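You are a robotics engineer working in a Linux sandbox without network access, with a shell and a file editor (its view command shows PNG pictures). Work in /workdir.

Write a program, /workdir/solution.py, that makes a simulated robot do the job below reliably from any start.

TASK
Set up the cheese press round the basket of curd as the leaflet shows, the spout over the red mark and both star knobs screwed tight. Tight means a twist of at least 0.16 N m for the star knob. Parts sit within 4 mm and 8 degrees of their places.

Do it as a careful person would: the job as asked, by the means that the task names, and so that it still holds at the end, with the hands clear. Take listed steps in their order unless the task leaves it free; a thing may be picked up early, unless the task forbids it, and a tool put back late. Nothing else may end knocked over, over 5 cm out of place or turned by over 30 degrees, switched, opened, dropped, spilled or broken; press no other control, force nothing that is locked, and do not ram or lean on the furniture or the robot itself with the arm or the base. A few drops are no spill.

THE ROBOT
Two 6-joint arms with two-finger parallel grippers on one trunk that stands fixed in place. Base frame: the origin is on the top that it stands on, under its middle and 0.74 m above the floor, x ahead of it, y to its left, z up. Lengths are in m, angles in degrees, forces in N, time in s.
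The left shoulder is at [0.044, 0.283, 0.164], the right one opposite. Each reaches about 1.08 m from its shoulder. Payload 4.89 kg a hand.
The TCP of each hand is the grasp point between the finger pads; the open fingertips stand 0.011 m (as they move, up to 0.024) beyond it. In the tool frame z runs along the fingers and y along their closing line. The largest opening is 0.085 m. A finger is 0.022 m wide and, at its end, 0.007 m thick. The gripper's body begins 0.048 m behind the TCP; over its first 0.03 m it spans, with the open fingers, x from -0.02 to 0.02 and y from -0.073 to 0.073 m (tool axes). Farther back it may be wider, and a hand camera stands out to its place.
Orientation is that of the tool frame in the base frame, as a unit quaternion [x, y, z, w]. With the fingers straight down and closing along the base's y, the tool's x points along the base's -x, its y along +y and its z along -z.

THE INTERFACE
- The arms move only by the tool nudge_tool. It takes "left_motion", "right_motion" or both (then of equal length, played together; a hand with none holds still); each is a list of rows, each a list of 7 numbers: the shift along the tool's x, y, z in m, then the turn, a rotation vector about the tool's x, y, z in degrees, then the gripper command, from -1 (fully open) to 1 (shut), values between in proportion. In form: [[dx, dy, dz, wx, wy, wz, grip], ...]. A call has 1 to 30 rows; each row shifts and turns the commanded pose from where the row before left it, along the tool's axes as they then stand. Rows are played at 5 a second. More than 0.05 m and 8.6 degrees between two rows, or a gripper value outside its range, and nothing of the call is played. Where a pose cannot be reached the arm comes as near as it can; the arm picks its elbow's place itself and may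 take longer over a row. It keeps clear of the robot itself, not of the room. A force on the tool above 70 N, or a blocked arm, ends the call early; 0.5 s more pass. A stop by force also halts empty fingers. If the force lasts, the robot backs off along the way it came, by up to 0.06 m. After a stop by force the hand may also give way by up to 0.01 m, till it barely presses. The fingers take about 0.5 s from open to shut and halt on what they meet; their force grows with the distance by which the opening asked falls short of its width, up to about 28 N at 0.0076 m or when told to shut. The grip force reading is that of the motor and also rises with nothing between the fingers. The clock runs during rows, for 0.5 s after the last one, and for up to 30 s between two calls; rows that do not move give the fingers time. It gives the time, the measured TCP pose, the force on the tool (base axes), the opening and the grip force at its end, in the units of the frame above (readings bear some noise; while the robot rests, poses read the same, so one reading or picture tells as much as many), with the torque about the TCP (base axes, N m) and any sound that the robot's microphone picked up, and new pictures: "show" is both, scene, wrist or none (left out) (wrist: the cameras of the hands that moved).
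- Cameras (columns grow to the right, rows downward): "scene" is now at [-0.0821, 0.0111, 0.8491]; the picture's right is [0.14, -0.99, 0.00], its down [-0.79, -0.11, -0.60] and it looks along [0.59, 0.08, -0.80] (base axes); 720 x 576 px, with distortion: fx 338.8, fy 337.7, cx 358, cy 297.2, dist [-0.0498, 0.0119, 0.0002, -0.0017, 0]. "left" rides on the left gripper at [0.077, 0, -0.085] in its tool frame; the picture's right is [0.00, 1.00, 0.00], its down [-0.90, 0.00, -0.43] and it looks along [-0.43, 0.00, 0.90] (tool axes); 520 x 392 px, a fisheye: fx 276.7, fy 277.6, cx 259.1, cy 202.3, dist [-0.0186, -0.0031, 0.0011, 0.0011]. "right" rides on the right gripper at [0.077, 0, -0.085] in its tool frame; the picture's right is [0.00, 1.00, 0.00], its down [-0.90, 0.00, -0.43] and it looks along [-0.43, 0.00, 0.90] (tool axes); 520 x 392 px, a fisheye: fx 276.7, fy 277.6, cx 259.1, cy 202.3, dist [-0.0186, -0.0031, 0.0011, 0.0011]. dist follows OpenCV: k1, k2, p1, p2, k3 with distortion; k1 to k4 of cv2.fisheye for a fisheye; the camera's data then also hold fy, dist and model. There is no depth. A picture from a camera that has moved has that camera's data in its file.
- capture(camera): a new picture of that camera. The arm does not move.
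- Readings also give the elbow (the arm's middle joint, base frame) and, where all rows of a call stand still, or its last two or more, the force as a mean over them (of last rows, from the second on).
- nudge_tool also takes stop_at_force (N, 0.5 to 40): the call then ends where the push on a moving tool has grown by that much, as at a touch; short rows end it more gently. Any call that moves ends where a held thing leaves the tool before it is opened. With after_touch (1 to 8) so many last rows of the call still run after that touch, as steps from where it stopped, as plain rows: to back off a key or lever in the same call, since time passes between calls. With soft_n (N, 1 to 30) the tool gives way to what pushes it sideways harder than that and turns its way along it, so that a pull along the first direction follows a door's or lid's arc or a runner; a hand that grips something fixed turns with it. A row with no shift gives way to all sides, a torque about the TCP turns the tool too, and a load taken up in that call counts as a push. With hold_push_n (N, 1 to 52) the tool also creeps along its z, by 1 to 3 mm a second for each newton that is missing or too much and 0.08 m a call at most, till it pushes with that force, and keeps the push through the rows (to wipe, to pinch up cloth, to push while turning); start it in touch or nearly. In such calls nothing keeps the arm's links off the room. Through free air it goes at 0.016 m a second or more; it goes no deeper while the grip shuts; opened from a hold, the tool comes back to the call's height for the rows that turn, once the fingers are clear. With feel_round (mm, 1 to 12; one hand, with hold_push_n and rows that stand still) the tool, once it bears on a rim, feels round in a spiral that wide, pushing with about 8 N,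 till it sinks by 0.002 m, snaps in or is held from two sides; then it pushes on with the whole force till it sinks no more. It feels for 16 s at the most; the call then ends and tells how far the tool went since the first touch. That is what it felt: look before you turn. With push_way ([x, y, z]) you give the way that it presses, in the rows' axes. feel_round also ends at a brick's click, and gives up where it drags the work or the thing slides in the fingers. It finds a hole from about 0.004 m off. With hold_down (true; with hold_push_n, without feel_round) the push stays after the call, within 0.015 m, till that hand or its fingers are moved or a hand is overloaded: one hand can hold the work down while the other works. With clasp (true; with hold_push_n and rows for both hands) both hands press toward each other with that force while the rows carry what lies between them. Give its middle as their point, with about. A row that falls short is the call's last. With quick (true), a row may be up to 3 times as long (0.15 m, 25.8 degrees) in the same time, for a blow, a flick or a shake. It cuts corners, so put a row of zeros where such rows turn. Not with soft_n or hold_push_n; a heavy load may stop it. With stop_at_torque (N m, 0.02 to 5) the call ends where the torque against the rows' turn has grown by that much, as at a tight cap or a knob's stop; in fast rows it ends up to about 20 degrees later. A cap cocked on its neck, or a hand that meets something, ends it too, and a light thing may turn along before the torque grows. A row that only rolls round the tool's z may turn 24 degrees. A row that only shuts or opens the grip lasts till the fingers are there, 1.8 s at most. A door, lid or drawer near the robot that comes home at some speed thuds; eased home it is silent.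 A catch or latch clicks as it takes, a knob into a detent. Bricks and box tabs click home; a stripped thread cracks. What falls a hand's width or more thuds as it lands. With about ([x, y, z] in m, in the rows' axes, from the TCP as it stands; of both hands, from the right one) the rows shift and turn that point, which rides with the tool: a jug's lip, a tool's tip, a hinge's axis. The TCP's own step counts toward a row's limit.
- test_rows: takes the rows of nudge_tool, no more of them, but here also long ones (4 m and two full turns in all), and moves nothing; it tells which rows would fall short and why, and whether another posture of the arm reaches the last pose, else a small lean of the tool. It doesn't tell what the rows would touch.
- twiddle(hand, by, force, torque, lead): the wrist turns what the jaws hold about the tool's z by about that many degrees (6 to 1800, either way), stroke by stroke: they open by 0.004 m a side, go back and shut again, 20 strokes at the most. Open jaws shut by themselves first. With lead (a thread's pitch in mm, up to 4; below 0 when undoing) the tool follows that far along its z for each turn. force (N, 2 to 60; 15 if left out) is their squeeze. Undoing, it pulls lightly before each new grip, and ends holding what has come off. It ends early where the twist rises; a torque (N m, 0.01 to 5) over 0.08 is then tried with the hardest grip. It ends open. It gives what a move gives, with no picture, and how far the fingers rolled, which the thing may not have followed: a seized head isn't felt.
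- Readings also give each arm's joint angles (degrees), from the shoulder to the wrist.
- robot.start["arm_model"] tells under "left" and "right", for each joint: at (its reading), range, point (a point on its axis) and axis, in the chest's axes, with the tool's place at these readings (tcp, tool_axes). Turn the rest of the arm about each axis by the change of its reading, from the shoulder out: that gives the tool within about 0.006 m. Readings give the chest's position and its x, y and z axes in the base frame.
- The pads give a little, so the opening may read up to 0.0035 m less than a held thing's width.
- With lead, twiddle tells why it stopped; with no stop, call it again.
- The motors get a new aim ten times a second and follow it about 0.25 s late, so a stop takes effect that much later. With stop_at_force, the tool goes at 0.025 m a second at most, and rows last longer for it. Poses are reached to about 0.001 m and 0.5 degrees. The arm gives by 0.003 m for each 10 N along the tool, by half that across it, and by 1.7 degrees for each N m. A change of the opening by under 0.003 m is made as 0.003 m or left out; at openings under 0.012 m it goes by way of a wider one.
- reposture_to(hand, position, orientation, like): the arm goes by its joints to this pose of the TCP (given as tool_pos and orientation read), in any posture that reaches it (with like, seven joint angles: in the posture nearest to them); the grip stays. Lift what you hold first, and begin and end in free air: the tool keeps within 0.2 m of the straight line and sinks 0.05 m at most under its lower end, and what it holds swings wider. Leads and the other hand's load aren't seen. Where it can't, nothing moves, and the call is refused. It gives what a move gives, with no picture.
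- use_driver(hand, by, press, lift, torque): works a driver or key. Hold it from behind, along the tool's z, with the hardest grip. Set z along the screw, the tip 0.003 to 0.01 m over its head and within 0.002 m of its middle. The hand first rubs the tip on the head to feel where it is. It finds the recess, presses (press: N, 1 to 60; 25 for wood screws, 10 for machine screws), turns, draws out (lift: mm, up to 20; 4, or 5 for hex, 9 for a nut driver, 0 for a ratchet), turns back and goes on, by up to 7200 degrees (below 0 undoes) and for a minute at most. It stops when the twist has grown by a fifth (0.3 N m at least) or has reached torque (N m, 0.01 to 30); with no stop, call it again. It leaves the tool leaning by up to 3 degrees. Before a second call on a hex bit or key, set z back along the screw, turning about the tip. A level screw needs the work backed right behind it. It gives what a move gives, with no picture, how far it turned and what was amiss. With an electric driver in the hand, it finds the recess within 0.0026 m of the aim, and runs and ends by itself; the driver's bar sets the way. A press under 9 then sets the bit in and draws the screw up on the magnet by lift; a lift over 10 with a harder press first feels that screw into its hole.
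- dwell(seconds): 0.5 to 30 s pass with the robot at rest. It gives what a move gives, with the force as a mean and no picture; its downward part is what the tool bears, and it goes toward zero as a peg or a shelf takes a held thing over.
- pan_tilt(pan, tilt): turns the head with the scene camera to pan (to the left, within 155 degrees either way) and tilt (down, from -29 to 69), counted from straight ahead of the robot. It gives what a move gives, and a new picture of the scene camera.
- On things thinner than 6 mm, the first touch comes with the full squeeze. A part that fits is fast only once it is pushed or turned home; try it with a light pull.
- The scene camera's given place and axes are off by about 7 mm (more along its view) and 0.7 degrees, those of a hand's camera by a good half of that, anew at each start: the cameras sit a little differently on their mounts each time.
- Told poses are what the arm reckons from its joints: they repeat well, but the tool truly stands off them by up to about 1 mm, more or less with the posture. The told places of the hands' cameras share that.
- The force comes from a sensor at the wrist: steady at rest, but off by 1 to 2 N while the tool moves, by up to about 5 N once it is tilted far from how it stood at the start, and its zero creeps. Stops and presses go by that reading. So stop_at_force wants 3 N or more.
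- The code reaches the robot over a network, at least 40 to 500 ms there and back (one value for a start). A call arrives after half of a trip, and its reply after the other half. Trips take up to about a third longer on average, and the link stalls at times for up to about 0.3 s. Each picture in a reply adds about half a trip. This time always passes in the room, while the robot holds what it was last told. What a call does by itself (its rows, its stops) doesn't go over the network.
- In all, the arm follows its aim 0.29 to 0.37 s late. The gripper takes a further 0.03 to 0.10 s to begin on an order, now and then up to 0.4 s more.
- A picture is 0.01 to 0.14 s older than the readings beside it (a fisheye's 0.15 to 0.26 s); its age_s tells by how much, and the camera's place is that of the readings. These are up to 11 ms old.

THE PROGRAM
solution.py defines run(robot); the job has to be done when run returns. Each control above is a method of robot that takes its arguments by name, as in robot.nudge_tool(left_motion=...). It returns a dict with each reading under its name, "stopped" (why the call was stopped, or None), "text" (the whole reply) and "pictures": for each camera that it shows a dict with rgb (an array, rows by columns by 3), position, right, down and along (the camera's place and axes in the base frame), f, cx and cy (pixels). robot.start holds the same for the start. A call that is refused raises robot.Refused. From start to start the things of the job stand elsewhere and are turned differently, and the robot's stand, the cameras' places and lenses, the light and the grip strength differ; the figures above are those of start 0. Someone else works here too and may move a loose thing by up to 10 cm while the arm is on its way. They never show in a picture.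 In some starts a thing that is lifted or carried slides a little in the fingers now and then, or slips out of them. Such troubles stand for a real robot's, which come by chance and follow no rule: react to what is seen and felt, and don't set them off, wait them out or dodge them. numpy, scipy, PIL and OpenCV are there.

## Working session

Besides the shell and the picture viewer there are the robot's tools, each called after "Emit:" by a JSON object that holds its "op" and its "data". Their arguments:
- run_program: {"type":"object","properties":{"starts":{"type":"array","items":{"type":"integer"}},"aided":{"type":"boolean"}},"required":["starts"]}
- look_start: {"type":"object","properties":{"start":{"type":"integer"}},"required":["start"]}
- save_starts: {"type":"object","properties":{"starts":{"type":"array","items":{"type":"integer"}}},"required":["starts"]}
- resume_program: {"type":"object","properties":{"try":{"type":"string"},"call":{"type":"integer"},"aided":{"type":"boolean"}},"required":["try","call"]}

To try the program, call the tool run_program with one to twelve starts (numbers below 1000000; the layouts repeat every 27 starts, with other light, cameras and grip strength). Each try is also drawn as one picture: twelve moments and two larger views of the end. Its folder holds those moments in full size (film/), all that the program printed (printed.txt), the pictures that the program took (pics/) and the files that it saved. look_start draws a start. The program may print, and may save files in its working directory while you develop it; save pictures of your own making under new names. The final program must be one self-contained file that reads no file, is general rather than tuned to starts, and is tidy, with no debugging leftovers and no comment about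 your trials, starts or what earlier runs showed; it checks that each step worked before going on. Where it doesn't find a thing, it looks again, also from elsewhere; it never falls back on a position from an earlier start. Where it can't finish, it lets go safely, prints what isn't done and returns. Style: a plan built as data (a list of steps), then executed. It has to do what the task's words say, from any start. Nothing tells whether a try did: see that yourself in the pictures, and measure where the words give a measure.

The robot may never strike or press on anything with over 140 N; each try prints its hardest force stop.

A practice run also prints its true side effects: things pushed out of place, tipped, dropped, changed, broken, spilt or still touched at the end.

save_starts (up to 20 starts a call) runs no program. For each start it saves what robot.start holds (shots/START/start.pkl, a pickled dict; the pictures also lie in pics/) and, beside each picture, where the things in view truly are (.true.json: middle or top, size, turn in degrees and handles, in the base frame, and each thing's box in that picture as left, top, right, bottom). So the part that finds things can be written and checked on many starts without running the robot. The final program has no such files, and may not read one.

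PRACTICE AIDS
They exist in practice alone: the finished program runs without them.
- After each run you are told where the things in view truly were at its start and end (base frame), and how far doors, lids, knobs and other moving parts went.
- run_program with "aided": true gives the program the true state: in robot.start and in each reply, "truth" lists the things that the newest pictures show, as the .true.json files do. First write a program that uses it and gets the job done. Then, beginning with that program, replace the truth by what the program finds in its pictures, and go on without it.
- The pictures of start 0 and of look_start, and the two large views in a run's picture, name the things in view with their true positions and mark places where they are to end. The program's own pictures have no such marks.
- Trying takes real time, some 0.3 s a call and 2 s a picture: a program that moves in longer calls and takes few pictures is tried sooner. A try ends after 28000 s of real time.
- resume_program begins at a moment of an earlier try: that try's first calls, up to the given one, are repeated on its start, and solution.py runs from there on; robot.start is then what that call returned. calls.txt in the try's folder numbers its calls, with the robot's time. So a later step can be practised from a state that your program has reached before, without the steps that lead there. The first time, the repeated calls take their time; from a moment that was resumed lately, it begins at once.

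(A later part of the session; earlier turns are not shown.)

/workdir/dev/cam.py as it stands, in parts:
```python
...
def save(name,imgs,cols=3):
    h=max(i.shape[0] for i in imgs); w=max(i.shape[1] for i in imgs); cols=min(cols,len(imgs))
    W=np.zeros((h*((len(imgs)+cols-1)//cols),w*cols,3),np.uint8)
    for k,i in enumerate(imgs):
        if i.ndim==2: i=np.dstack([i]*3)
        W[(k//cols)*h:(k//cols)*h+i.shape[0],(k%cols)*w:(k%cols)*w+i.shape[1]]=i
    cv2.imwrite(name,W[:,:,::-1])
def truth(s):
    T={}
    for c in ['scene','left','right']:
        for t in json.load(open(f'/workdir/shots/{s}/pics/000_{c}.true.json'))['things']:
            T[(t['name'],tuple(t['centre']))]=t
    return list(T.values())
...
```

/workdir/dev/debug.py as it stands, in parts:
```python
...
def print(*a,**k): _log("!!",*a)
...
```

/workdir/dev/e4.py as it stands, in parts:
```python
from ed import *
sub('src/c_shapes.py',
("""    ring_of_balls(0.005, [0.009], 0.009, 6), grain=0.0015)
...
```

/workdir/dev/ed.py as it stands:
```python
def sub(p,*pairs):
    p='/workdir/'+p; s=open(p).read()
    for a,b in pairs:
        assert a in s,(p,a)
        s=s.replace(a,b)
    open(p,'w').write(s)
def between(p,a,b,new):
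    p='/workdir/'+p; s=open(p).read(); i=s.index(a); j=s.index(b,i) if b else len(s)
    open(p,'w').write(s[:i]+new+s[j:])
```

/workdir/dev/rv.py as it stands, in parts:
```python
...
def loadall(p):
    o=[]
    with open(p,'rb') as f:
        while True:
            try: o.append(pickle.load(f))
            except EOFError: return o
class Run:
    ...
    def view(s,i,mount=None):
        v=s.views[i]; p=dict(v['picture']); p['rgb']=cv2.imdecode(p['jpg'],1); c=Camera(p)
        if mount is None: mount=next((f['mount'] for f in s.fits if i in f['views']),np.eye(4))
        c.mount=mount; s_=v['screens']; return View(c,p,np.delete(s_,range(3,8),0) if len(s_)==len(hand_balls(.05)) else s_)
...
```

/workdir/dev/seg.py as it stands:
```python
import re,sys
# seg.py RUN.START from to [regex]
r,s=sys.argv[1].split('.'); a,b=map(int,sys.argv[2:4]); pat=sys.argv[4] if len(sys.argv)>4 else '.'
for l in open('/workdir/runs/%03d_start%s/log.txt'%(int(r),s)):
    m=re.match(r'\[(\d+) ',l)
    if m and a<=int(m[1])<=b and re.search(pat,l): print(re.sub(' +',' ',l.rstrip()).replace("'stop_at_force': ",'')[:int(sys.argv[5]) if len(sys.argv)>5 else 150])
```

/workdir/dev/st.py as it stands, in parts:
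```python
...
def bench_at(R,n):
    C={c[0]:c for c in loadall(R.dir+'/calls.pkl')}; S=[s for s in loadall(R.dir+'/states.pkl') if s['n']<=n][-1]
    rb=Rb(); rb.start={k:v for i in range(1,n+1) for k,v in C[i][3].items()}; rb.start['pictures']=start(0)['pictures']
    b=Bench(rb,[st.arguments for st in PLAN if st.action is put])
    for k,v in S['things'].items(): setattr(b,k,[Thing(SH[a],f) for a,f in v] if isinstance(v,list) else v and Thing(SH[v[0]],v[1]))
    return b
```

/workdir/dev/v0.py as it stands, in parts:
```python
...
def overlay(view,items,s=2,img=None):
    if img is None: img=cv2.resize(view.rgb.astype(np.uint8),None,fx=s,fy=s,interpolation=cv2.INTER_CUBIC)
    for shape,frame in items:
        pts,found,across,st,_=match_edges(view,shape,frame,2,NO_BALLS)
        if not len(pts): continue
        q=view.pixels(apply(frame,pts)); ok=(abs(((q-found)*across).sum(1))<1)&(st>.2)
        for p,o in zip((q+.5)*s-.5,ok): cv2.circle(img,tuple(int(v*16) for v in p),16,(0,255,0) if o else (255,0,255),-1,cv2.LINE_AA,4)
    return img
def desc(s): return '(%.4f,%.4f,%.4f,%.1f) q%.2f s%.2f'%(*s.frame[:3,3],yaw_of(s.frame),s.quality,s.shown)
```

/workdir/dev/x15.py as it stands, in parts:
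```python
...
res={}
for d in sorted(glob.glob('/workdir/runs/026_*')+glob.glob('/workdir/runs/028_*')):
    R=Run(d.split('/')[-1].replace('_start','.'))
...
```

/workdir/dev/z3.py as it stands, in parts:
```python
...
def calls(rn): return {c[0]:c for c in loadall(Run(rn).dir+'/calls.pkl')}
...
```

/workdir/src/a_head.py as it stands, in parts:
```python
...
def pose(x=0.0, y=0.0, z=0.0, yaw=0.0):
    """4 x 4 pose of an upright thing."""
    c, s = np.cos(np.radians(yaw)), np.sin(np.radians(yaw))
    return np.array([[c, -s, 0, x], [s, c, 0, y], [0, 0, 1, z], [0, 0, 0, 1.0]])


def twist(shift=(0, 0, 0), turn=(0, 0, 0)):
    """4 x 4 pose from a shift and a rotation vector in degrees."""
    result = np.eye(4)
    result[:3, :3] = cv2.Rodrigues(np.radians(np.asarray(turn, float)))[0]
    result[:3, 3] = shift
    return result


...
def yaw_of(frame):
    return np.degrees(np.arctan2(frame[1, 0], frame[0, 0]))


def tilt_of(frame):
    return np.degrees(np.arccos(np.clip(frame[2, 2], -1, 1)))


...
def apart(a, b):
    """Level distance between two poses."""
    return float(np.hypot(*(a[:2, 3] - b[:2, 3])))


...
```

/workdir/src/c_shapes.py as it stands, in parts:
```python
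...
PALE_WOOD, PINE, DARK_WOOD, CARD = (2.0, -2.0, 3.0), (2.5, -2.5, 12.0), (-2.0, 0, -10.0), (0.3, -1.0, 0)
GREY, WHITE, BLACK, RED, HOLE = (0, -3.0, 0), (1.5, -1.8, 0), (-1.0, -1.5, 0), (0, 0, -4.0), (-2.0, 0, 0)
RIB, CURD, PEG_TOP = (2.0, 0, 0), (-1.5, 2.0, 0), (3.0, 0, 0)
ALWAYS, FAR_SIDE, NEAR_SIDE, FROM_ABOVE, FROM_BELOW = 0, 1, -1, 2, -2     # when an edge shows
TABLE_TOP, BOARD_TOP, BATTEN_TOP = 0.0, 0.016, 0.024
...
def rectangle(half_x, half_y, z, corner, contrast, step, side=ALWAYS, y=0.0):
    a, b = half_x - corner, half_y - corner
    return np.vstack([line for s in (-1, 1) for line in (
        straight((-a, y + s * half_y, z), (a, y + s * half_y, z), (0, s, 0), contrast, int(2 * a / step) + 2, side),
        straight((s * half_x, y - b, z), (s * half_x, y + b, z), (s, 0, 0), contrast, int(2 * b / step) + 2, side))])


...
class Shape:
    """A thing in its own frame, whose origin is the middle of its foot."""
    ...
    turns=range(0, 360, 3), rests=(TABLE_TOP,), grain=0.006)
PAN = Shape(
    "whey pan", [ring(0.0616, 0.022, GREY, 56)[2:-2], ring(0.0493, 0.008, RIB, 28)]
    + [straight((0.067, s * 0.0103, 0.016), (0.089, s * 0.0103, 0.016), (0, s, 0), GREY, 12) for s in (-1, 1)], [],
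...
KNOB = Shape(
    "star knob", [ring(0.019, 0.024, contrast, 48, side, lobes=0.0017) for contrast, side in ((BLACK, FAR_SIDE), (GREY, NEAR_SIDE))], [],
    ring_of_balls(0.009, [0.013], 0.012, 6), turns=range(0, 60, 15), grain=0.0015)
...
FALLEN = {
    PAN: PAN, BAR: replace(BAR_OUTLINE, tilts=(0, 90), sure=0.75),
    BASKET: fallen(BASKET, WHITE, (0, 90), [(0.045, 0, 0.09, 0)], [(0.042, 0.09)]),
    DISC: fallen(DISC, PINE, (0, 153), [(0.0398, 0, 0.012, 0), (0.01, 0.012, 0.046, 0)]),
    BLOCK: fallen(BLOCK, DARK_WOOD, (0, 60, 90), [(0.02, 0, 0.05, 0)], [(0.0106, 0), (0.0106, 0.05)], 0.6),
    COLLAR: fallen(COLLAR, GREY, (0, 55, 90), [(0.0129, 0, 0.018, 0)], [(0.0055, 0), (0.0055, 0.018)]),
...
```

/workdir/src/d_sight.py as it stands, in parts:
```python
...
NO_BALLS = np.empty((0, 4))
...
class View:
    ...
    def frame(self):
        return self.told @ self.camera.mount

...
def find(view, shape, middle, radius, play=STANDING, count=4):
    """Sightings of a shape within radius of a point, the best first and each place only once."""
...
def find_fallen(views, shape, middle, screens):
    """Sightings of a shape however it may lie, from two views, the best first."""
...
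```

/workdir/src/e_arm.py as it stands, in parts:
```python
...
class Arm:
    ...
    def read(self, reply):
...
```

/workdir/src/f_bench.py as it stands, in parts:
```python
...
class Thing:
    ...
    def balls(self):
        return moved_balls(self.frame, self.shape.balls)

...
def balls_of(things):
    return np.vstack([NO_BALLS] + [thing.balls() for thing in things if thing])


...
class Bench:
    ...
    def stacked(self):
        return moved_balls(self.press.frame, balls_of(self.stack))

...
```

View /workdir/m2.png

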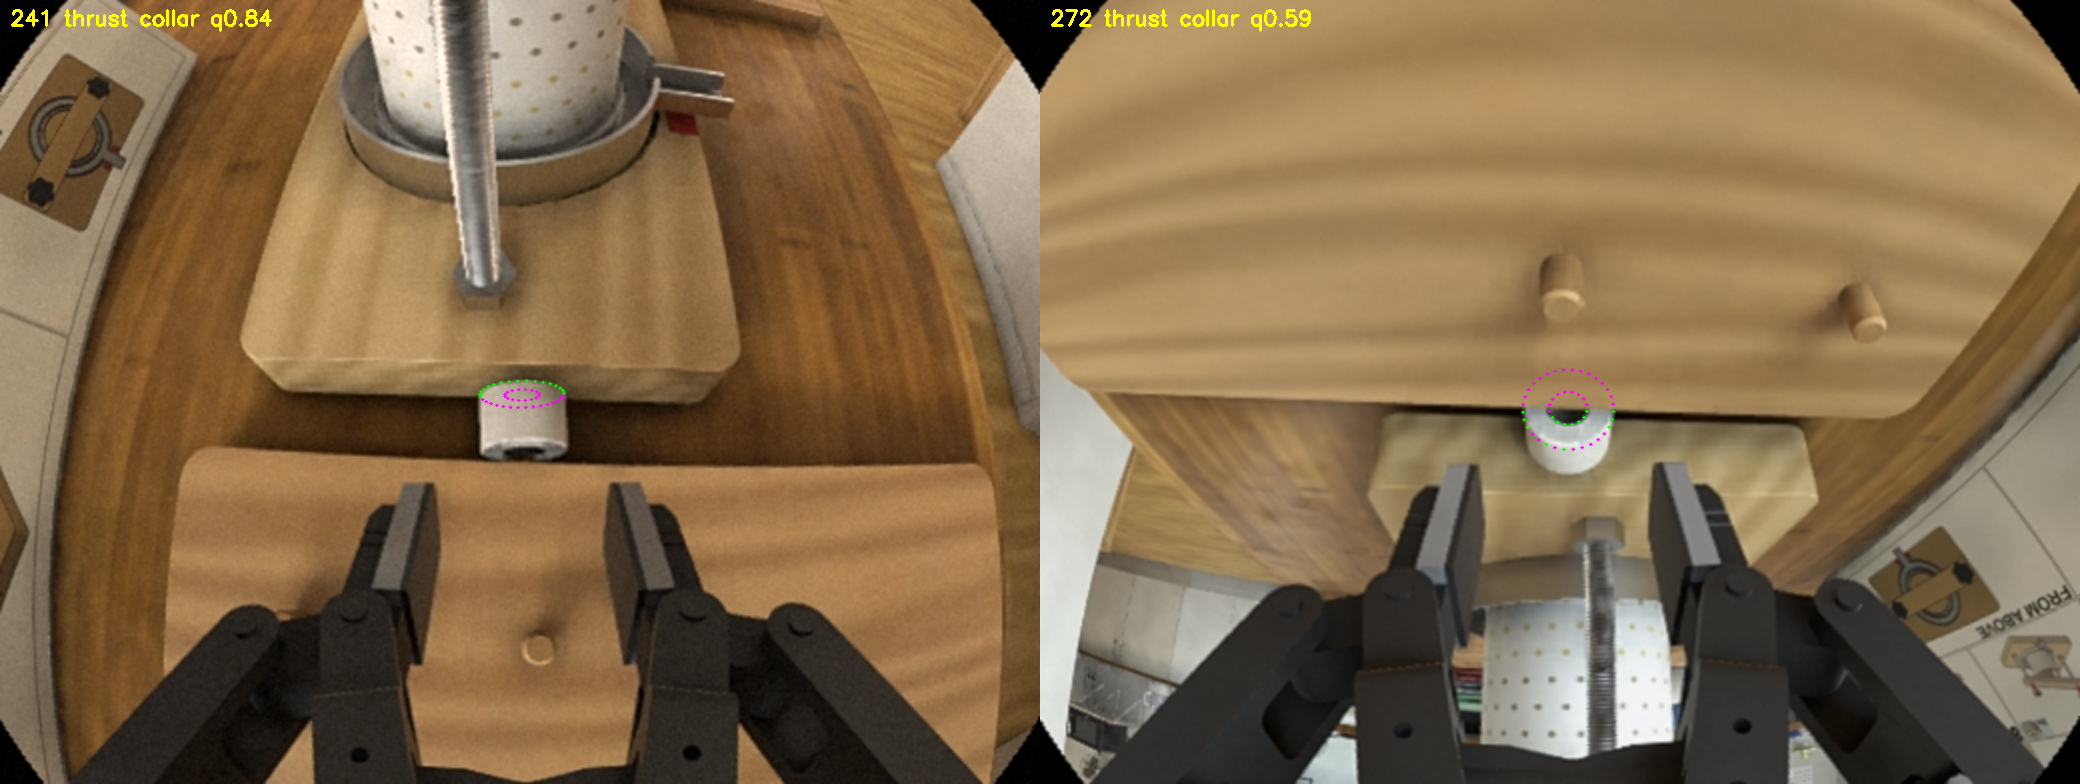

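```bash
cd /workdir/dev; python3 seg.py 29.122 339 385 '> take|> set|!!|TOUCH|note_f.*star| T star|DROP' 170 | head -24; python3 seg.py 29.127 228 380 '> take|!!|TOUCH|note_f.*star| T star|park' 170 | head -50; python3 - <<'E'
exec(open('rv.py').read().split("if __name__")[0])
R=Run('29.126')
for n,name,k,r in loadall(R.dir+'/calls.pkl'):
    if 297<=n<=302 or 307<=n<=312: print(n,len(k.get('right_motion',[])),r['right_tool_pos'],r['right_joint angles'],r['right_elbow'],(r['stopped'] or '')[:90], r['left_tool_pos'])
print([(t['name'],t['size']) for t in truth(0) if 'board' in t['name']])
E
```

```text
[340 742] > set_down right star knob (0.5160,0.2593,0.0457,y-135.0,t0.0) lean 0 spin 150 tilt None w 0.0344 score 0.040
[341 744] !! first star knob onto its rod: FORCED DROP
[343 747] T star knob [0.466, 0.21, 0.028] 47.0 0 [0.016, 0.04]
[343 747] T star knob [0.93, -0.578, -0.728] -2.0 0 [-0.74, -0.716]
[345 751] note_fallen + ['star knob(0.4673,0.2100,0.0515,y46.1,t0.0)T180'] - []
[345 751] > take right star knob (0.4681,0.2097,0.0460,y-135.2,t0.0) lean 0 spin 150 tilt None w 0.0344 score 0.039
[357 779] T star knob [0.29, -0.028, 0.248] 104.0 0 [0.236, 0.26]
[360 786] T star knob [0.29, -0.031, 0.213] -167.0 0 [0.2, 0.225]
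[362 789] r nudge 7 {4.0} [0.2918, -0.0299, 0.2193] F [-0.8, -0.1, 1.1] Mz -0.04 gap 0.0345 TOUCH
[366 801] r nudge 8 {5} [0.2914, -0.0294, 0.2179] F [-0.5, 0.2, -0.5] Mz -0.02 gap 0.0345 TOUCH
[369 805] > take right star knob (0.4789,0.2037,0.0643,y151.6,t45.0) lean 0.0 spin 0.0 tilt 90 w 0.022 score -0.034
[372 814] T star knob [0.29, -0.03, 0.201] -111.0 0 [0.189, 0.213]
[372 814] > set_down right star knob (0.4789,0.2037,0.0643,y151.6,t45.0) lean 0.0 spin 0.0 tilt 90 w 0.022 score -0.034
[372 814] !! second star knob onto its rod: the star knob is not where it was
[229 558] !! first star knob onto its rod: FORCED DROP
[231 564] T star knob [0.384, 0.215, 0.012] -103.0 180 [0.0, 0.024]
[231 564] T star knob [0.648, 0.414, 0.028] -174.0 180 [0.016, 0.04]
[233 569] note_fallen + ['star knob(0.6492,0.4150,0.0378,y67.2,t0.0)T180'] - []
[233 569] > take left star knob (0.4468,0.3068,0.0454,y154.8,t0.0) lean 0 spin 75 tilt None w 0.0344 score 0.055
[236 581] !! first star knob onto its rod: the star knob is not where it was
[240 590] note_fallen + ['star knob(0.3832,0.2150,0.0248,y76.7,t0.0)T180'] - []
[240 590] > take left star knob (0.6620,0.4183,0.0506,y-165.6,t45.0) lean 0.0 spin 0.0 tilt 90 w 0.022 score -0.032
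[251 626] l nudge 25 {4.0} [0.4269, 0.3963, 0.0494] F [0.8, 1.6, -0.8] Mz -0.16 gap 0.0232 TOUCH
[255 634] T star knob [0.436, 0.368, 0.033] 17.0 90 [0.007, 0.059]
[257 639] note_fallen + ['star knob(0.4311,0.3789,0.0341,y17.8,t90.0)T90'] - []
[257 639] > take left star knob (0.4393,0.3532,0.0480,y-72.2,t30.0) lean 0.0 spin 0.0 tilt 0 w 0.038 score 0.006
[260 649] !! first star knob onto its rod: the left arm finds no clear way
[264 666] note_fallen + ['star knob(0.4311,0.3789,0.0354,y18.5,t90.0)T90'] - []
[264 666] > take right star knob (0.4397,0.3533,0.0492,y-71.5,t30.0) lean 0.0 spin 0.0 tilt 0 w 0.038 score -0.011
[266 679] parked left (0.0273,0.1204,0.5981,y110.8,t0.3) [ 70. -15.7 62.6 46.7 90.3 0.7]
[268 686] !! first star knob onto its rod: the right arm finds no clear way
[272 701] note_fallen + ['star knob(0.4328,0.3797,0.0313,y17.9,t90.0)T90'] - []
[272 701] > take left star knob (0.4303,0.3873,0.0482,y107.9,t30.0) lean 0.0 spin 0.0 tilt 90 w 0.022 score -0.042
[274 715] parked right (0.1857,-0.1480,0.5985,y-141.7,t0.3) [ 38.7 -16.3 63.1 47.1 90.1 0.4]
[284 745] l nudge 25 {4.0} [0.4214, 0.3664, 0.0504] F [0.1, 0.1, 0.9] Mz -0.04 gap 0.0232 TOUCH
[288 752] T star knob [0.445, 0.38, 0.033] 124.0 90 [0.007, 0.059]
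[290 757] note_fallen + ['star knob(0.4356,0.3736,0.0298,y123.5,t66.0)T66'] - []
[290 757] > take left star knob (0.4580,0.3883,0.0505,y-146.5,t36.0) lean 0.0 spin 0.0 tilt 0 w 0.038 score 0.028
[301 793] l nudge 25 {4.0} [0.4308, 0.3718, 0.048] F [-0.6, 0.8, 1.6] Mz -0.08 gap 0.04 TOUCH
[305 799] T star knob [0.437, 0.375, 0.028] 61.0 0 [0.016, 0.04]
[307 804] note_fallen + ['star knob(0.4364,0.3743,0.0141,y0.4,t0.0)T0'] - []
[307 804] > take left star knob (0.4364,0.3743,0.0441,y-179.6,t0.0) lean 0 spin 15 tilt None w 0.0344 score 0.055
[319 835] T star knob [0.503, -0.002, 0.248] 88.0 0 [0.235, 0.26]
[322 842] T star knob [0.504, -0.001, 0.213] 179.0 1 [0.201, 0.225]
[324 846] l nudge 7 {4.0} [0.5039, 0.001, 0.2184] F [0.3, 0.0, 0.9] Mz 0.01 gap 0.0344 TOUCH
[328 859] l nudge 8 {5} [0.504, 0.0002, 0.2173] F [0.0, 1.5, 0.9] Mz -0.02 gap 0.0344 TOUCH
[331 863] > take left star knob (0.3801,0.2229,0.0412,y111.5,t30.0) lean 0.0 spin 0.0 tilt 90 w 0.022 score -0.040
[334 872] T star knob [0.505, 0.0, 0.201] -126.0 0 [0.189, 0.213]
[343 896] l nudge 25 {4.0} [0.4611, 0.3895, 0.0411] F [2.3, 0.3, -0.3] Mz -0.09 gap 0.0228 TOUCH
[347 903] T star knob [0.438, 0.373, 0.033] -58.0 90 [0.007, 0.059]
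[349 908] note_fallen + ['star knob(0.4473,0.3790,0.0333,y-57.1,t90.0)T90'] - []
[349 908] > take left star knob (0.4247,0.3643,0.0472,y-147.1,t30.0) lean 0.0 spin 0.0 tilt 0 w 0.038 score 0.021
[360 943] l nudge 25 {4.0} [0.4582, 0.3069, 0.0412] F [2.0, -0.5, 1.2] Mz -0.04 gap 0.04 TOUCH
[364 950] T star knob [0.444, 0.307, 0.028] -150.0 0 [0.016, 0.04]
[366 956] note_fallen + ['star knob(0.4438,0.3062,0.0131,y29.7,t0.0)T0'] - []
[366 956] > take left star knob (0.4438,0.3062,0.0431,y-150.3,t0.0) lean 0 spin 30 tilt None w 0.0344 score 0.055
[380 986] !! second star knob onto its rod: FORCED DROP
297 1 [0.4682, 0.1109, 0.2797] [41.0, 22.9, 0.0, 72.1, 95.2, 90.2, -89.5] [0.18, -0.3059, 0.5559]  [0.288, 0.225, 0.5999]
298 12 [0.4908, 0.11, 0.1512] [43.4, 60.9, 0.0, 25.5, 44.3, 100.7, -11.4] [0.325, -0.1599, 0.37]  [0.288, 0.225, 0.5999]
299 1 [0.4909, 0.1098, 0.1513] [43.4, 61.0, 0.0, 25.5, 44.2, 100.7, -11.5] [0.325, -0.1599, 0.37]  [0.288, 0.225, 0.5999]
300 6 [0.5122, 0.1262, 0.0744] [44.2, 67.5, 0.0, 24.0, 50.2, 103.6, -14.9] [0.3368, -0.142, 0.327]  [0.288, 0.225, 0.5999]
301 1 [0.5121, 0.1262, 0.0745] [44.2, 67.4, 0.0, 24.0, 50.3, 103.6, -14.9] [0.3368, -0.142, 0.327]  [0.288, 0.225, 0.5999]
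302 1 [0.5047, 0.1299, 0.0754] [44.9, 73.7, 0.0, 12.0, 40.6, 103.8, -13.7] [0.3438, -0.1269, 0.283] stopped in row 1 (right hand): the arm was blocked (upper arm on something outside); the c [0.288, 0.2249, 0.5999]
307 1 [0.4927, 0.0862, 0.2799] [37.8, 22.2, 0.0, 73.1, 95.6, 89.9, -89.9] [0.1831, -0.316, 0.557]  [0.288, 0.225, 0.5999]
308 27 [0.5754, 0.0582, 0.1623] [26.7, 60.8, 0.0, 24.6, 42.5, 75.4, 15.3] [0.3881, -0.247, 0.3711]  [0.288, 0.225, 0.5999]
309 1 [0.5753, 0.0582, 0.1625] [26.8, 60.9, 0.0, 24.5, 42.4, 75.4, 15.3] [0.3881, -0.247, 0.3711]  [0.288, 0.225, 0.5999]
310 4 [0.5424, 0.0927, 0.0886] [30.9, 62.1, 0.0, 33.0, 51.8, 76.2, 14.2] [0.3779, -0.2209, 0.3628]  [0.288, 0.225, 0.5999]
311 1 [0.5426, 0.0924, 0.0883] [30.9, 61.8, 0.0, 33.5, 52.2, 76.1, 14.1] [0.3781, -0.2219, 0.365]  [0.288, 0.2249, 0.5999]
312 2 [0.5316, 0.1004, 0.0801] [33.4, 69.9, 0.0, 19.5, 41.3, 80.3, 4.7] [0.389, -0.1938, 0.3099] stopped in row 2 (right hand): the arm was blocked (upper arm on something outside); the c [0.288, 0.225, 0.5999]
[('cheese press left board', [0.255, 0.3, 0.028]), ('cheese press right board', [0.255, 0.3, 0.024])]
```

View /workdir/runs/029_start126/film.png

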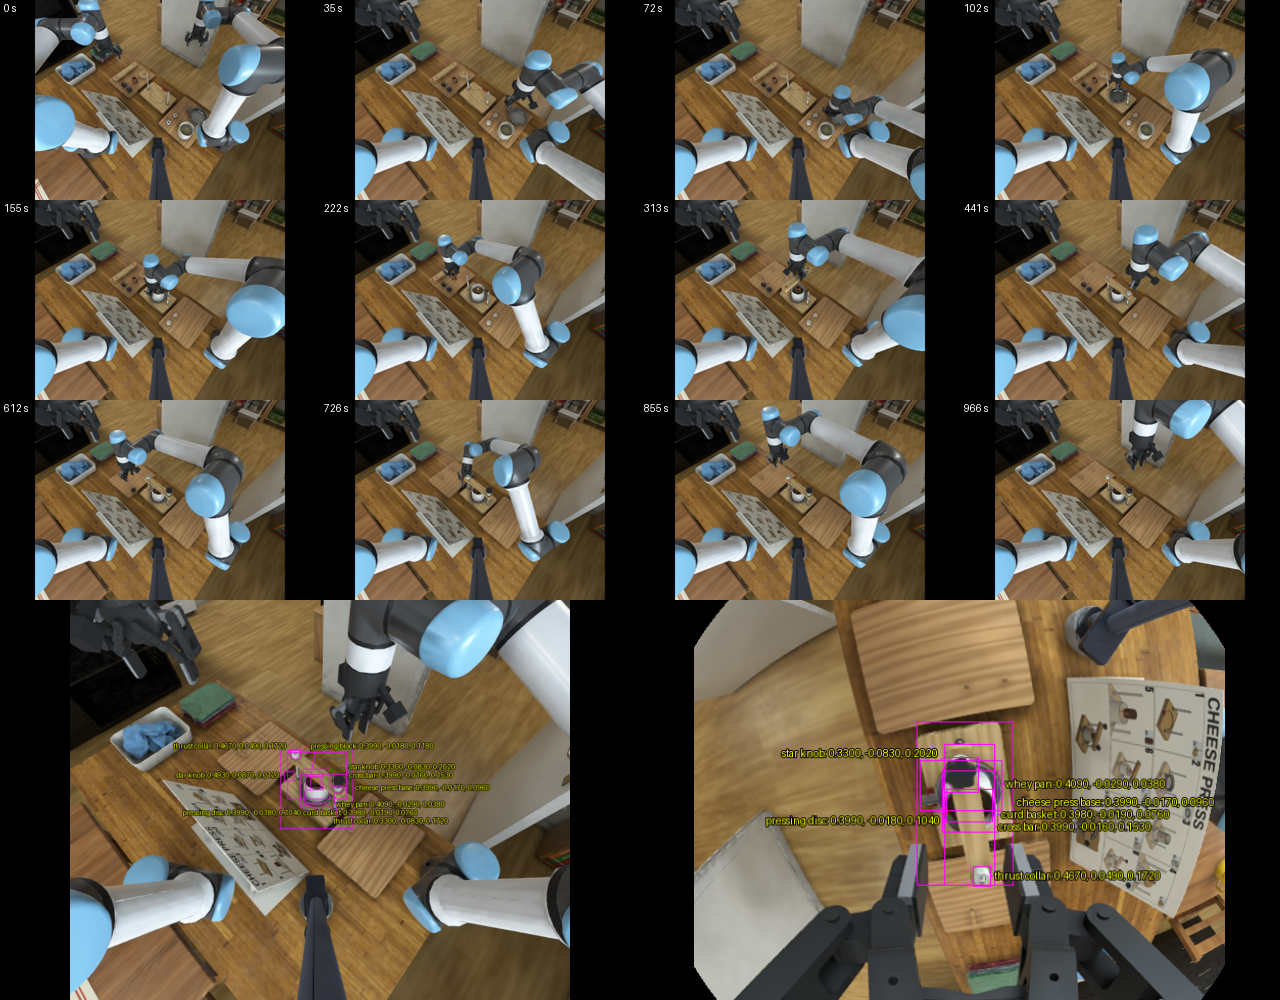

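```bash
cd /workdir/dev; cat v0.py | head -40; cat > x16.py <<'E'
exec(open('rv.py').read().split("if __name__")[0])
import re,time
C={'pale':PALE_WOOD,'a':(2.5,-1.5,0),'b':(3,0,0)}
for d in sorted(glob.glob('/workdir/runs/028_*'))[::2]:
    R=Run(d.split('/')[-1].replace('_start','.')); S=loadall(R.dir+'/states.pkl')
    n0,n1=S[1]['n'],S[2]['n']; press=S[2]['things']['press'][1]; s=int(d.split('start')[1])%27
    tr=[(t['centre'][:2],t['yaw']) for t in truth(s) if 'board' in t['name']]
    print(d[-3:],tr)
    for i,v in R.views.items():
        if n0<v['n']<=n1:
            h=0 if S[2]['cal'][0] else 1
            V=R.view(i,S[2]['mounts'][h]); mid=V.told[:3,3]+V.told[:3,2]*.2
            out=''
            for k,c in C.items():
                B=Shape('board',[rectangle(.1275,.15,z,.02,c,.015,side) for z,side in((BOARD_TOP,FAR_SIDE),(.002,NEAR_SIDE))],[],NO_BALLS,turns=range(0,180,4),rests=(TABLE_TOP,),grain=.005)
                t0=time.time(); r=find(V,B,mid,.21,count=3)[0]
                out+=' %s (%.3f %.3f %.0f) q%.2f s%.2f'%(k,*r.frame[:2,3],yaw_of(r.frame),r.quality,r.shown)
            print('  ',v['n'],out,'%.1fs'%(time.time()-t0))
E
python3 x16.py
```

```text
import sys,time,pickle
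for f in ('a_head','b_body','c_shapes','d_sight'): exec(compile(open(f'/workdir/src/{f}.py').read(),f,'exec'))
from cam import truth,start,save
np.set_printoptions(legacy='1.25',precision=4,suppress=True,linewidth=160)
def tool_of(r,h):
    T=np.eye(4); T[:3,:3]=Rotation.from_quat(r[h+'_orientation']).as_matrix(); T[:3,3]=r[h+'_tool_pos']; return T
def body(r):
    b=[]
    for h in SIDE:
        T=tool_of(r,h); j=np.delete(r[h+'_joint angles'],2)
        b+=[arm_balls(h,j),moved_balls(T,hand_balls(round(r[h+'_finger_gap'],3)))]
    return np.vstack(b)
def overlay(view,items,s=2,img=None):
    if img is None: img=cv2.resize(view.rgb.astype(np.uint8),None,fx=s,fy=s,interpolation=cv2.INTER_CUBIC)
    for shape,frame in items:
        pts,found,across,st,_=match_edges(view,shape,frame,2,NO_BALLS)
        if not len(pts): continue
        q=view.pixels(apply(frame,pts)); ok=(abs(((q-found)*across).sum(1))<1)&(st>.2)
        for p,o in zip((q+.5)*s-.5,ok): cv2.circle(img,tuple(int(v*16) for v in p),16,(0,255,0) if o else (255,0,255),-1,cv2.LINE_AA,4)
    return img
def desc(s): return '(%.4f,%.4f,%.4f,%.1f) q%.2f s%.2f'%(*s.frame[:3,3],yaw_of(s.frame),s.quality,s.shown)
109 [([0.627, 0.219], 41.0)]
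   16  pale (0.190 -0.209 34) q0.96 s1.00 a (0.190 -0.209 34) q0.96 s1.00 b (0.190 -0.209 34) q0.96 s1.00 0.1s
   18  pale (0.190 -0.209 34) q0.84 s0.80 a (0.190 -0.209 34) q0.84 s0.80 b (0.380 0.056 36) q0.70 s0.81 0.1s
   20  pale (0.627 0.219 41) q0.98 s0.94 a (0.627 0.219 41) q1.00 s0.94 b (0.627 0.219 41) q1.00 s0.94 0.1s
113 [([0.623, 0.209], 50.0)]
   16  pale (0.195 -0.215 37) q0.90 s0.84 a (0.195 -0.215 37) q0.90 s0.84 b (0.195 -0.215 37) q0.90 s0.84 0.1s
   18  pale (0.195 -0.215 37) q0.93 s0.96 a (0.195 -0.215 37) q0.93 s0.96 b (0.195 -0.215 37) q0.93 s0.96 0.1s
   20  pale (0.622 0.209 51) q1.00 s0.93 a (0.622 0.209 51) q1.00 s0.93 b (0.622 0.209 51) q1.00 s0.93 0.1s
115 [([0.586, 0.19], 41.0)]
   16  pale (0.155 -0.221 49) q0.87 s0.74 a (0.155 -0.221 49) q0.87 s0.74 b (0.155 -0.221 49) q0.87 s0.74 0.1s
   18  pale (0.131 -0.200 49) q0.66 s0.71 a (0.132 -0.201 49) q0.67 s0.70 b (0.131 -0.200 49) q0.66 s0.71 0.1s
   20  pale (0.585 0.190 41) q0.99 s0.96 a (0.585 0.190 41) q0.99 s0.96 b (0.585 0.190 41) q0.99 s0.96 0.1s
117 [([0.556, 0.178], 48.0)]
   16  pale (0.177 -0.230 43) q0.88 s0.99 a (0.177 -0.230 43) q0.88 s0.99 b (0.177 -0.230 43) q0.88 s0.99 0.1s
   18  pale (0.177 -0.230 43) q0.90 s0.89 a (0.177 -0.230 43) q0.90 s0.89 b (0.177 -0.230 43) q0.92 s0.89 0.1s
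   20  pale (0.556 0.178 48) q1.00 s0.97 a (0.556 0.178 48) q1.00 s0.97 b (0.556 0.178 48) q1.00 s0.97 0.1s
119 [([0.575, 0.264], 44.0)]
   16  pale (0.164 -0.178 42) q0.94 s0.94 a (0.164 -0.178 42) q0.94 s0.94 b (0.164 -0.178 42) q0.94 s0.94 0.1s
   18  pale (0.165 -0.178 42) q0.83 s0.86 a (0.165 -0.178 42) q0.83 s0.86 b (0.165 -0.178 42) q0.82 s0.86 0.1s
   20  pale (0.575 0.265 44) q1.00 s0.94 a (0.575 0.265 44) q1.00 s0.94 b (0.575 0.265 44) q1.00 s0.94 0.1s
121 [([0.549, -0.198], 94.0), ([0.521, 0.374], 85.0)]
   16  pale (0.549 -0.198 94) q0.98 s0.94 a (0.549 -0.198 94) q0.98 s0.94 b (0.549 -0.198 94) q0.97 s0.94 0.1s
   18  pale (0.549 -0.198 94) q0.97 s1.00 a (0.549 -0.198 94) q0.97 s1.00 b (0.549 -0.198 94) q0.97 s1.00 0.1s
   20  pale (0.521 0.375 85) q1.00 s0.96 a (0.521 0.375 85) q1.00 s0.96 b (0.521 0.375 85) q0.99 s0.96 0.1s
```

```bash
cd /workdir/dev; cat st.py; cat > e6.py <<'E'
from ed import *
sub('src/c_shapes.py',
("RIB, CURD, PEG_TOP = (2.0, 0, 0), (-1.5, 2.0, 0), (3.0, 0, 0)","RIB, CURD, PEG_TOP, BEECH = (2.0, 0, 0), (-1.5, 2.0, 0), (3.0, 0, 0), (2.5, -1.5, 0)"),
("""PAN = Shape(
""","""BOARD = Shape(
    "board", [rectangle(0.1275, 0.15, z, 0.02, BEECH, 0.015, side) for z, side in ((BOARD_TOP, FAR_SIDE), (0.002, NEAR_SIDE))], [],
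    np.array([(*point[:3], 0.008) for inset in (0.008, 0.02)
              for point in rectangle(0.1275 - inset, 0.15 - inset, 0.008, 0.005, BEECH, 0.009)]),
    turns=range(0, 180, 4), rests=(TABLE_TOP,), grain=0.005, sure=0.78)
PAN = Shape(
"""))
E
python3 e6.py; cat > x17.py <<'E'
exec(open('st.py').read().split("if __name__")[0])
def boards(R):
    S=loadall(R.dir+'/states.pkl'); n0,n1=S[1]['n'],S[2]['n']; out=[]
    for i,v in R.views.items():
        if n0<v['n']<=n1:
            V=R.view(i,S[2]['mounts'][0 if S[2]['cal'][0] else 1]); r=find(V,BOARD,V.told[:3,3]+V.told[:3,2]*.2,.21,count=3)[0]
            if r.quality>.78 and all(apart(r.frame,b.frame)>.2 for b in out): out.append(Thing(BOARD,r.frame))
    return out
if __name__=='__main__':
    R=Run('29.126'); bo=boards(R); print([b.frame[:2,3] for b in bo]); B=bench_at(R,296); S=loadall(R.dir+'/states.pkl')[-2]
    ims=[]
    for ns in ((294,296),(304,306),(328,330),(370,372)):
        vs=[R.view(i,S['mounts'][1]) for i,v in R.views.items() if v['n'] in ns]
        for extra in (NO_BALLS,np.vstack([balls_of(bo),B.press.balls()])):
            r=find_fallen(vs,FALLEN[KNOB],np.array([.49,.085,0]),np.vstack([B.stacked(),extra]))
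            print(ns,len(extra),[desc(s)+' T%.0f'%tilt_of(s.frame) for s in r[:4]])
        if ns[0]<310: ims+=[overlay(v,[(FALLEN[KNOB],pose(.493,.087,.024,69)@twist(turn=(180,0,0)))],3)[300:900,400:1200] for v in vs]
    save('/workdir/m.png',ims,2)
E
python3 x17.py
```

```text
exec(open('rv.py').read().split("if __name__")[0])
class Rb:
    class Refused(Exception): pass
def bench_at(R,n):
    C={c[0]:c for c in loadall(R.dir+'/calls.pkl')}; S=[s for s in loadall(R.dir+'/states.pkl') if s['n']<=n][-1]
    rb=Rb(); rb.start={k:v for i in range(1,n+1) for k,v in C[i][3].items()}; rb.start['pictures']=start(0)['pictures']
    b=Bench(rb,[st.arguments for st in PLAN if st.action is put])
    for k,v in S['things'].items(): setattr(b,k,[Thing(SH[a],f) for a,f in v] if isinstance(v,list) else v and Thing(SH[v[0]],v[1]))
    return bTraceback (most recent call last):
  File "/workdir/dev/x17.py", line 1, in <module>
    exec(open('st.py').read().split("if __name__")[0])
    ~~~~^^^^^^^^^^^^^^^^^^^^^^^^^^^^^^^^^^^^^^^^^^^^^^
  File "<string>", line 1
    exec(open('rv.py').read().split("
                                    ^
SyntaxError: unterminated string literal (detected at line 1)
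```

View /workdir/m.png

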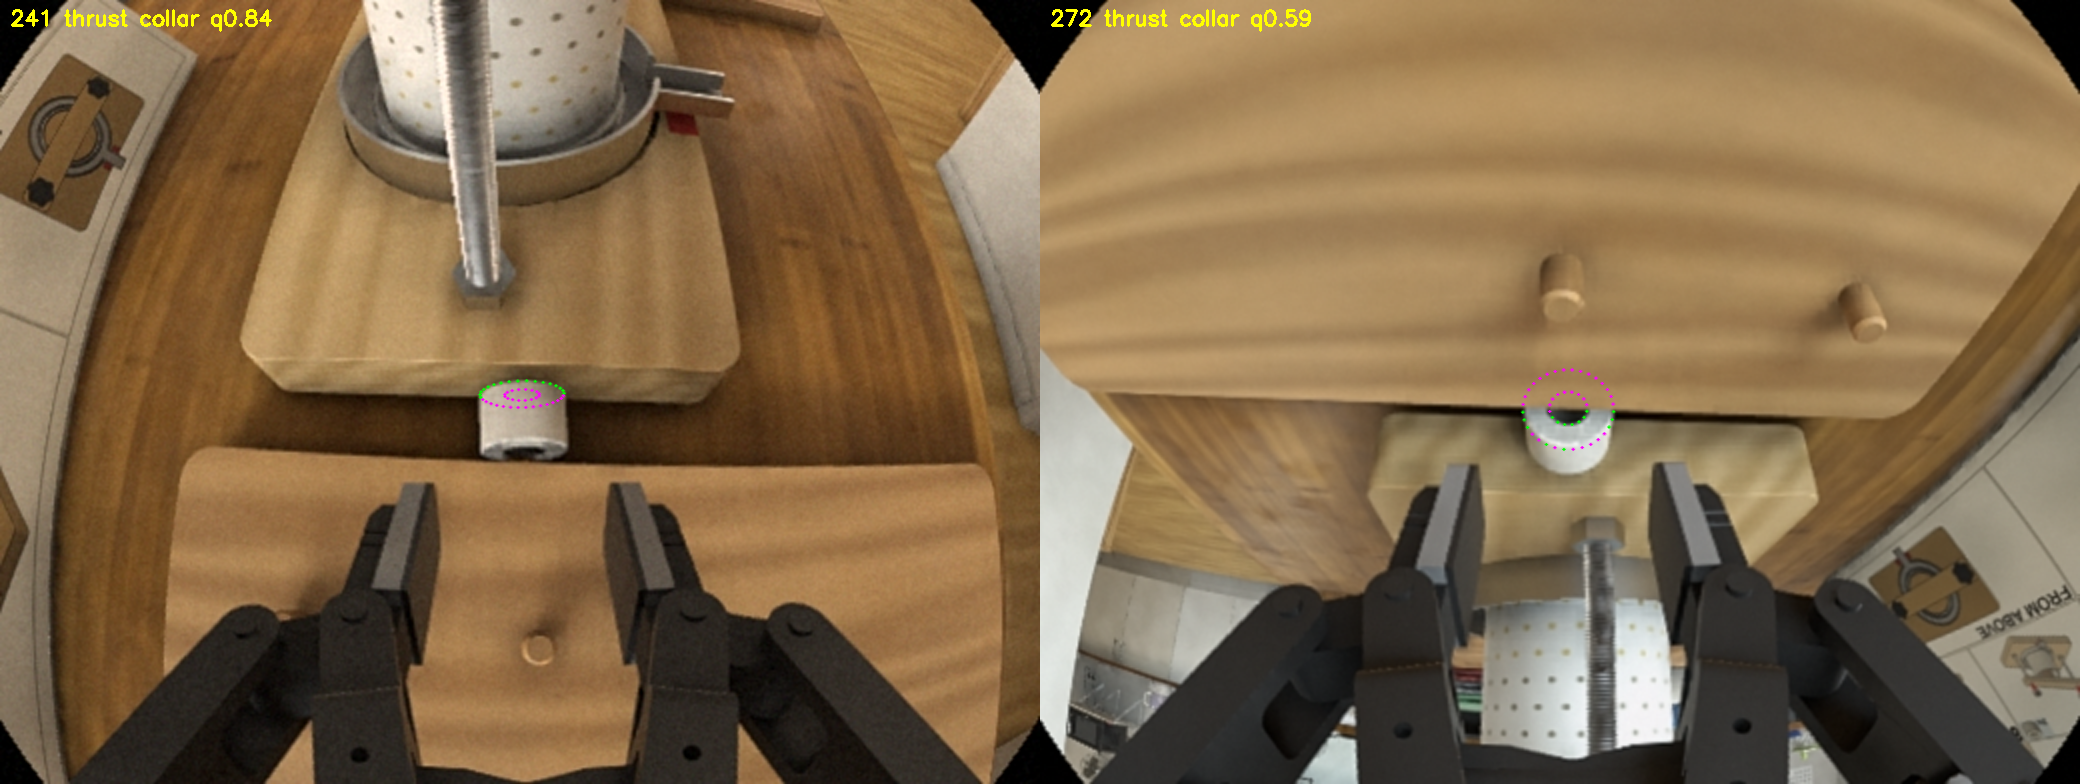

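```bash
cd /workdir/dev; sed -i '1s/.*/exec(open("st.py").read())/' x17.py; python3 x17.py
```

```text
[array([ 0.2054, -0.2031]), array([0.597 , 0.1894])]
(294, 296) 0 ['(0.4923,0.0855,0.0317,1.7) q0.67 s0.75 T178', '(0.4920,0.0862,0.0269,2.1) q0.69 s0.75 T180', '(0.4800,0.0887,0.0077,64.0) q0.64 s0.83 T44', '(0.4926,0.0854,0.0356,50.5) q0.67 s0.74 T180']
(294, 296) 622 ['(0.4922,0.0857,0.0301,119.8) q0.71 s0.71 T177', '(0.4930,0.0853,0.0361,50.7) q0.66 s0.67 T177', '(0.4923,0.0855,0.0347,116.5) q0.64 s0.72 T180', '(0.4925,0.0852,0.0364,113.1) q0.64 s0.72 T180']
(304, 306) 0 ['(0.4951,0.0833,0.0410,-15.4) q0.71 s0.57 T180', '(0.4954,0.0829,0.0429,-17.0) q0.69 s0.57 T180', '(0.4958,0.0824,0.0463,-17.2) q0.67 s0.57 T180', '(0.4950,0.0834,0.0116,-9.7) q0.58 s0.62 T0']
(304, 306) 622 ['(0.4950,0.0832,0.0411,47.4) q0.72 s0.56 T180', '(0.4958,0.0821,0.0473,46.6) q0.66 s0.58 T180', '(0.4979,0.0934,0.0274,-16.3) q0.55 s0.67 T44', '(0.4977,0.0818,-0.0010,9.4) q0.58 s0.59 T21']
(328, 330) 0 ['(0.4953,0.0830,0.0460,-15.6) q0.67 s0.59 T180', '(0.4950,0.0833,0.0434,-15.5) q0.67 s0.57 T180', '(0.4952,0.0829,0.0450,-14.7) q0.63 s0.58 T179', '(0.4964,0.0829,0.0001,6.6) q0.63 s0.59 T16']
(328, 330) 622 ['(0.4947,0.0835,0.0414,103.2) q0.66 s0.57 T180', '(0.4951,0.0833,0.0435,103.1) q0.64 s0.57 T180', '(0.4960,0.0826,-0.0008,7.4) q0.65 s0.59 T16', '(0.4953,0.0830,0.0458,103.7) q0.63 s0.58 T180']
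(370, 372) 0 ['(0.4936,0.0846,0.0341,7.8) q0.62 s0.69 T174', '(0.4928,0.0865,0.0010,3.3) q0.67 s0.73 T0', '(0.4939,0.0844,0.0360,6.0) q0.60 s0.68 T173', '(0.4808,0.0833,0.0221,71.9) q0.62 s0.60 T50']
(370, 372) 622 ['(0.4937,0.0846,0.0345,7.1) q0.64 s0.68 T174', '(0.4929,0.1003,0.0128,-1.3) q0.61 s0.75 T53', '(0.4928,0.0865,0.0008,3.4) q0.67 s0.73 T0', '(0.4928,0.0865,0.0010,3.3) q0.67 s0.73 T0']
```

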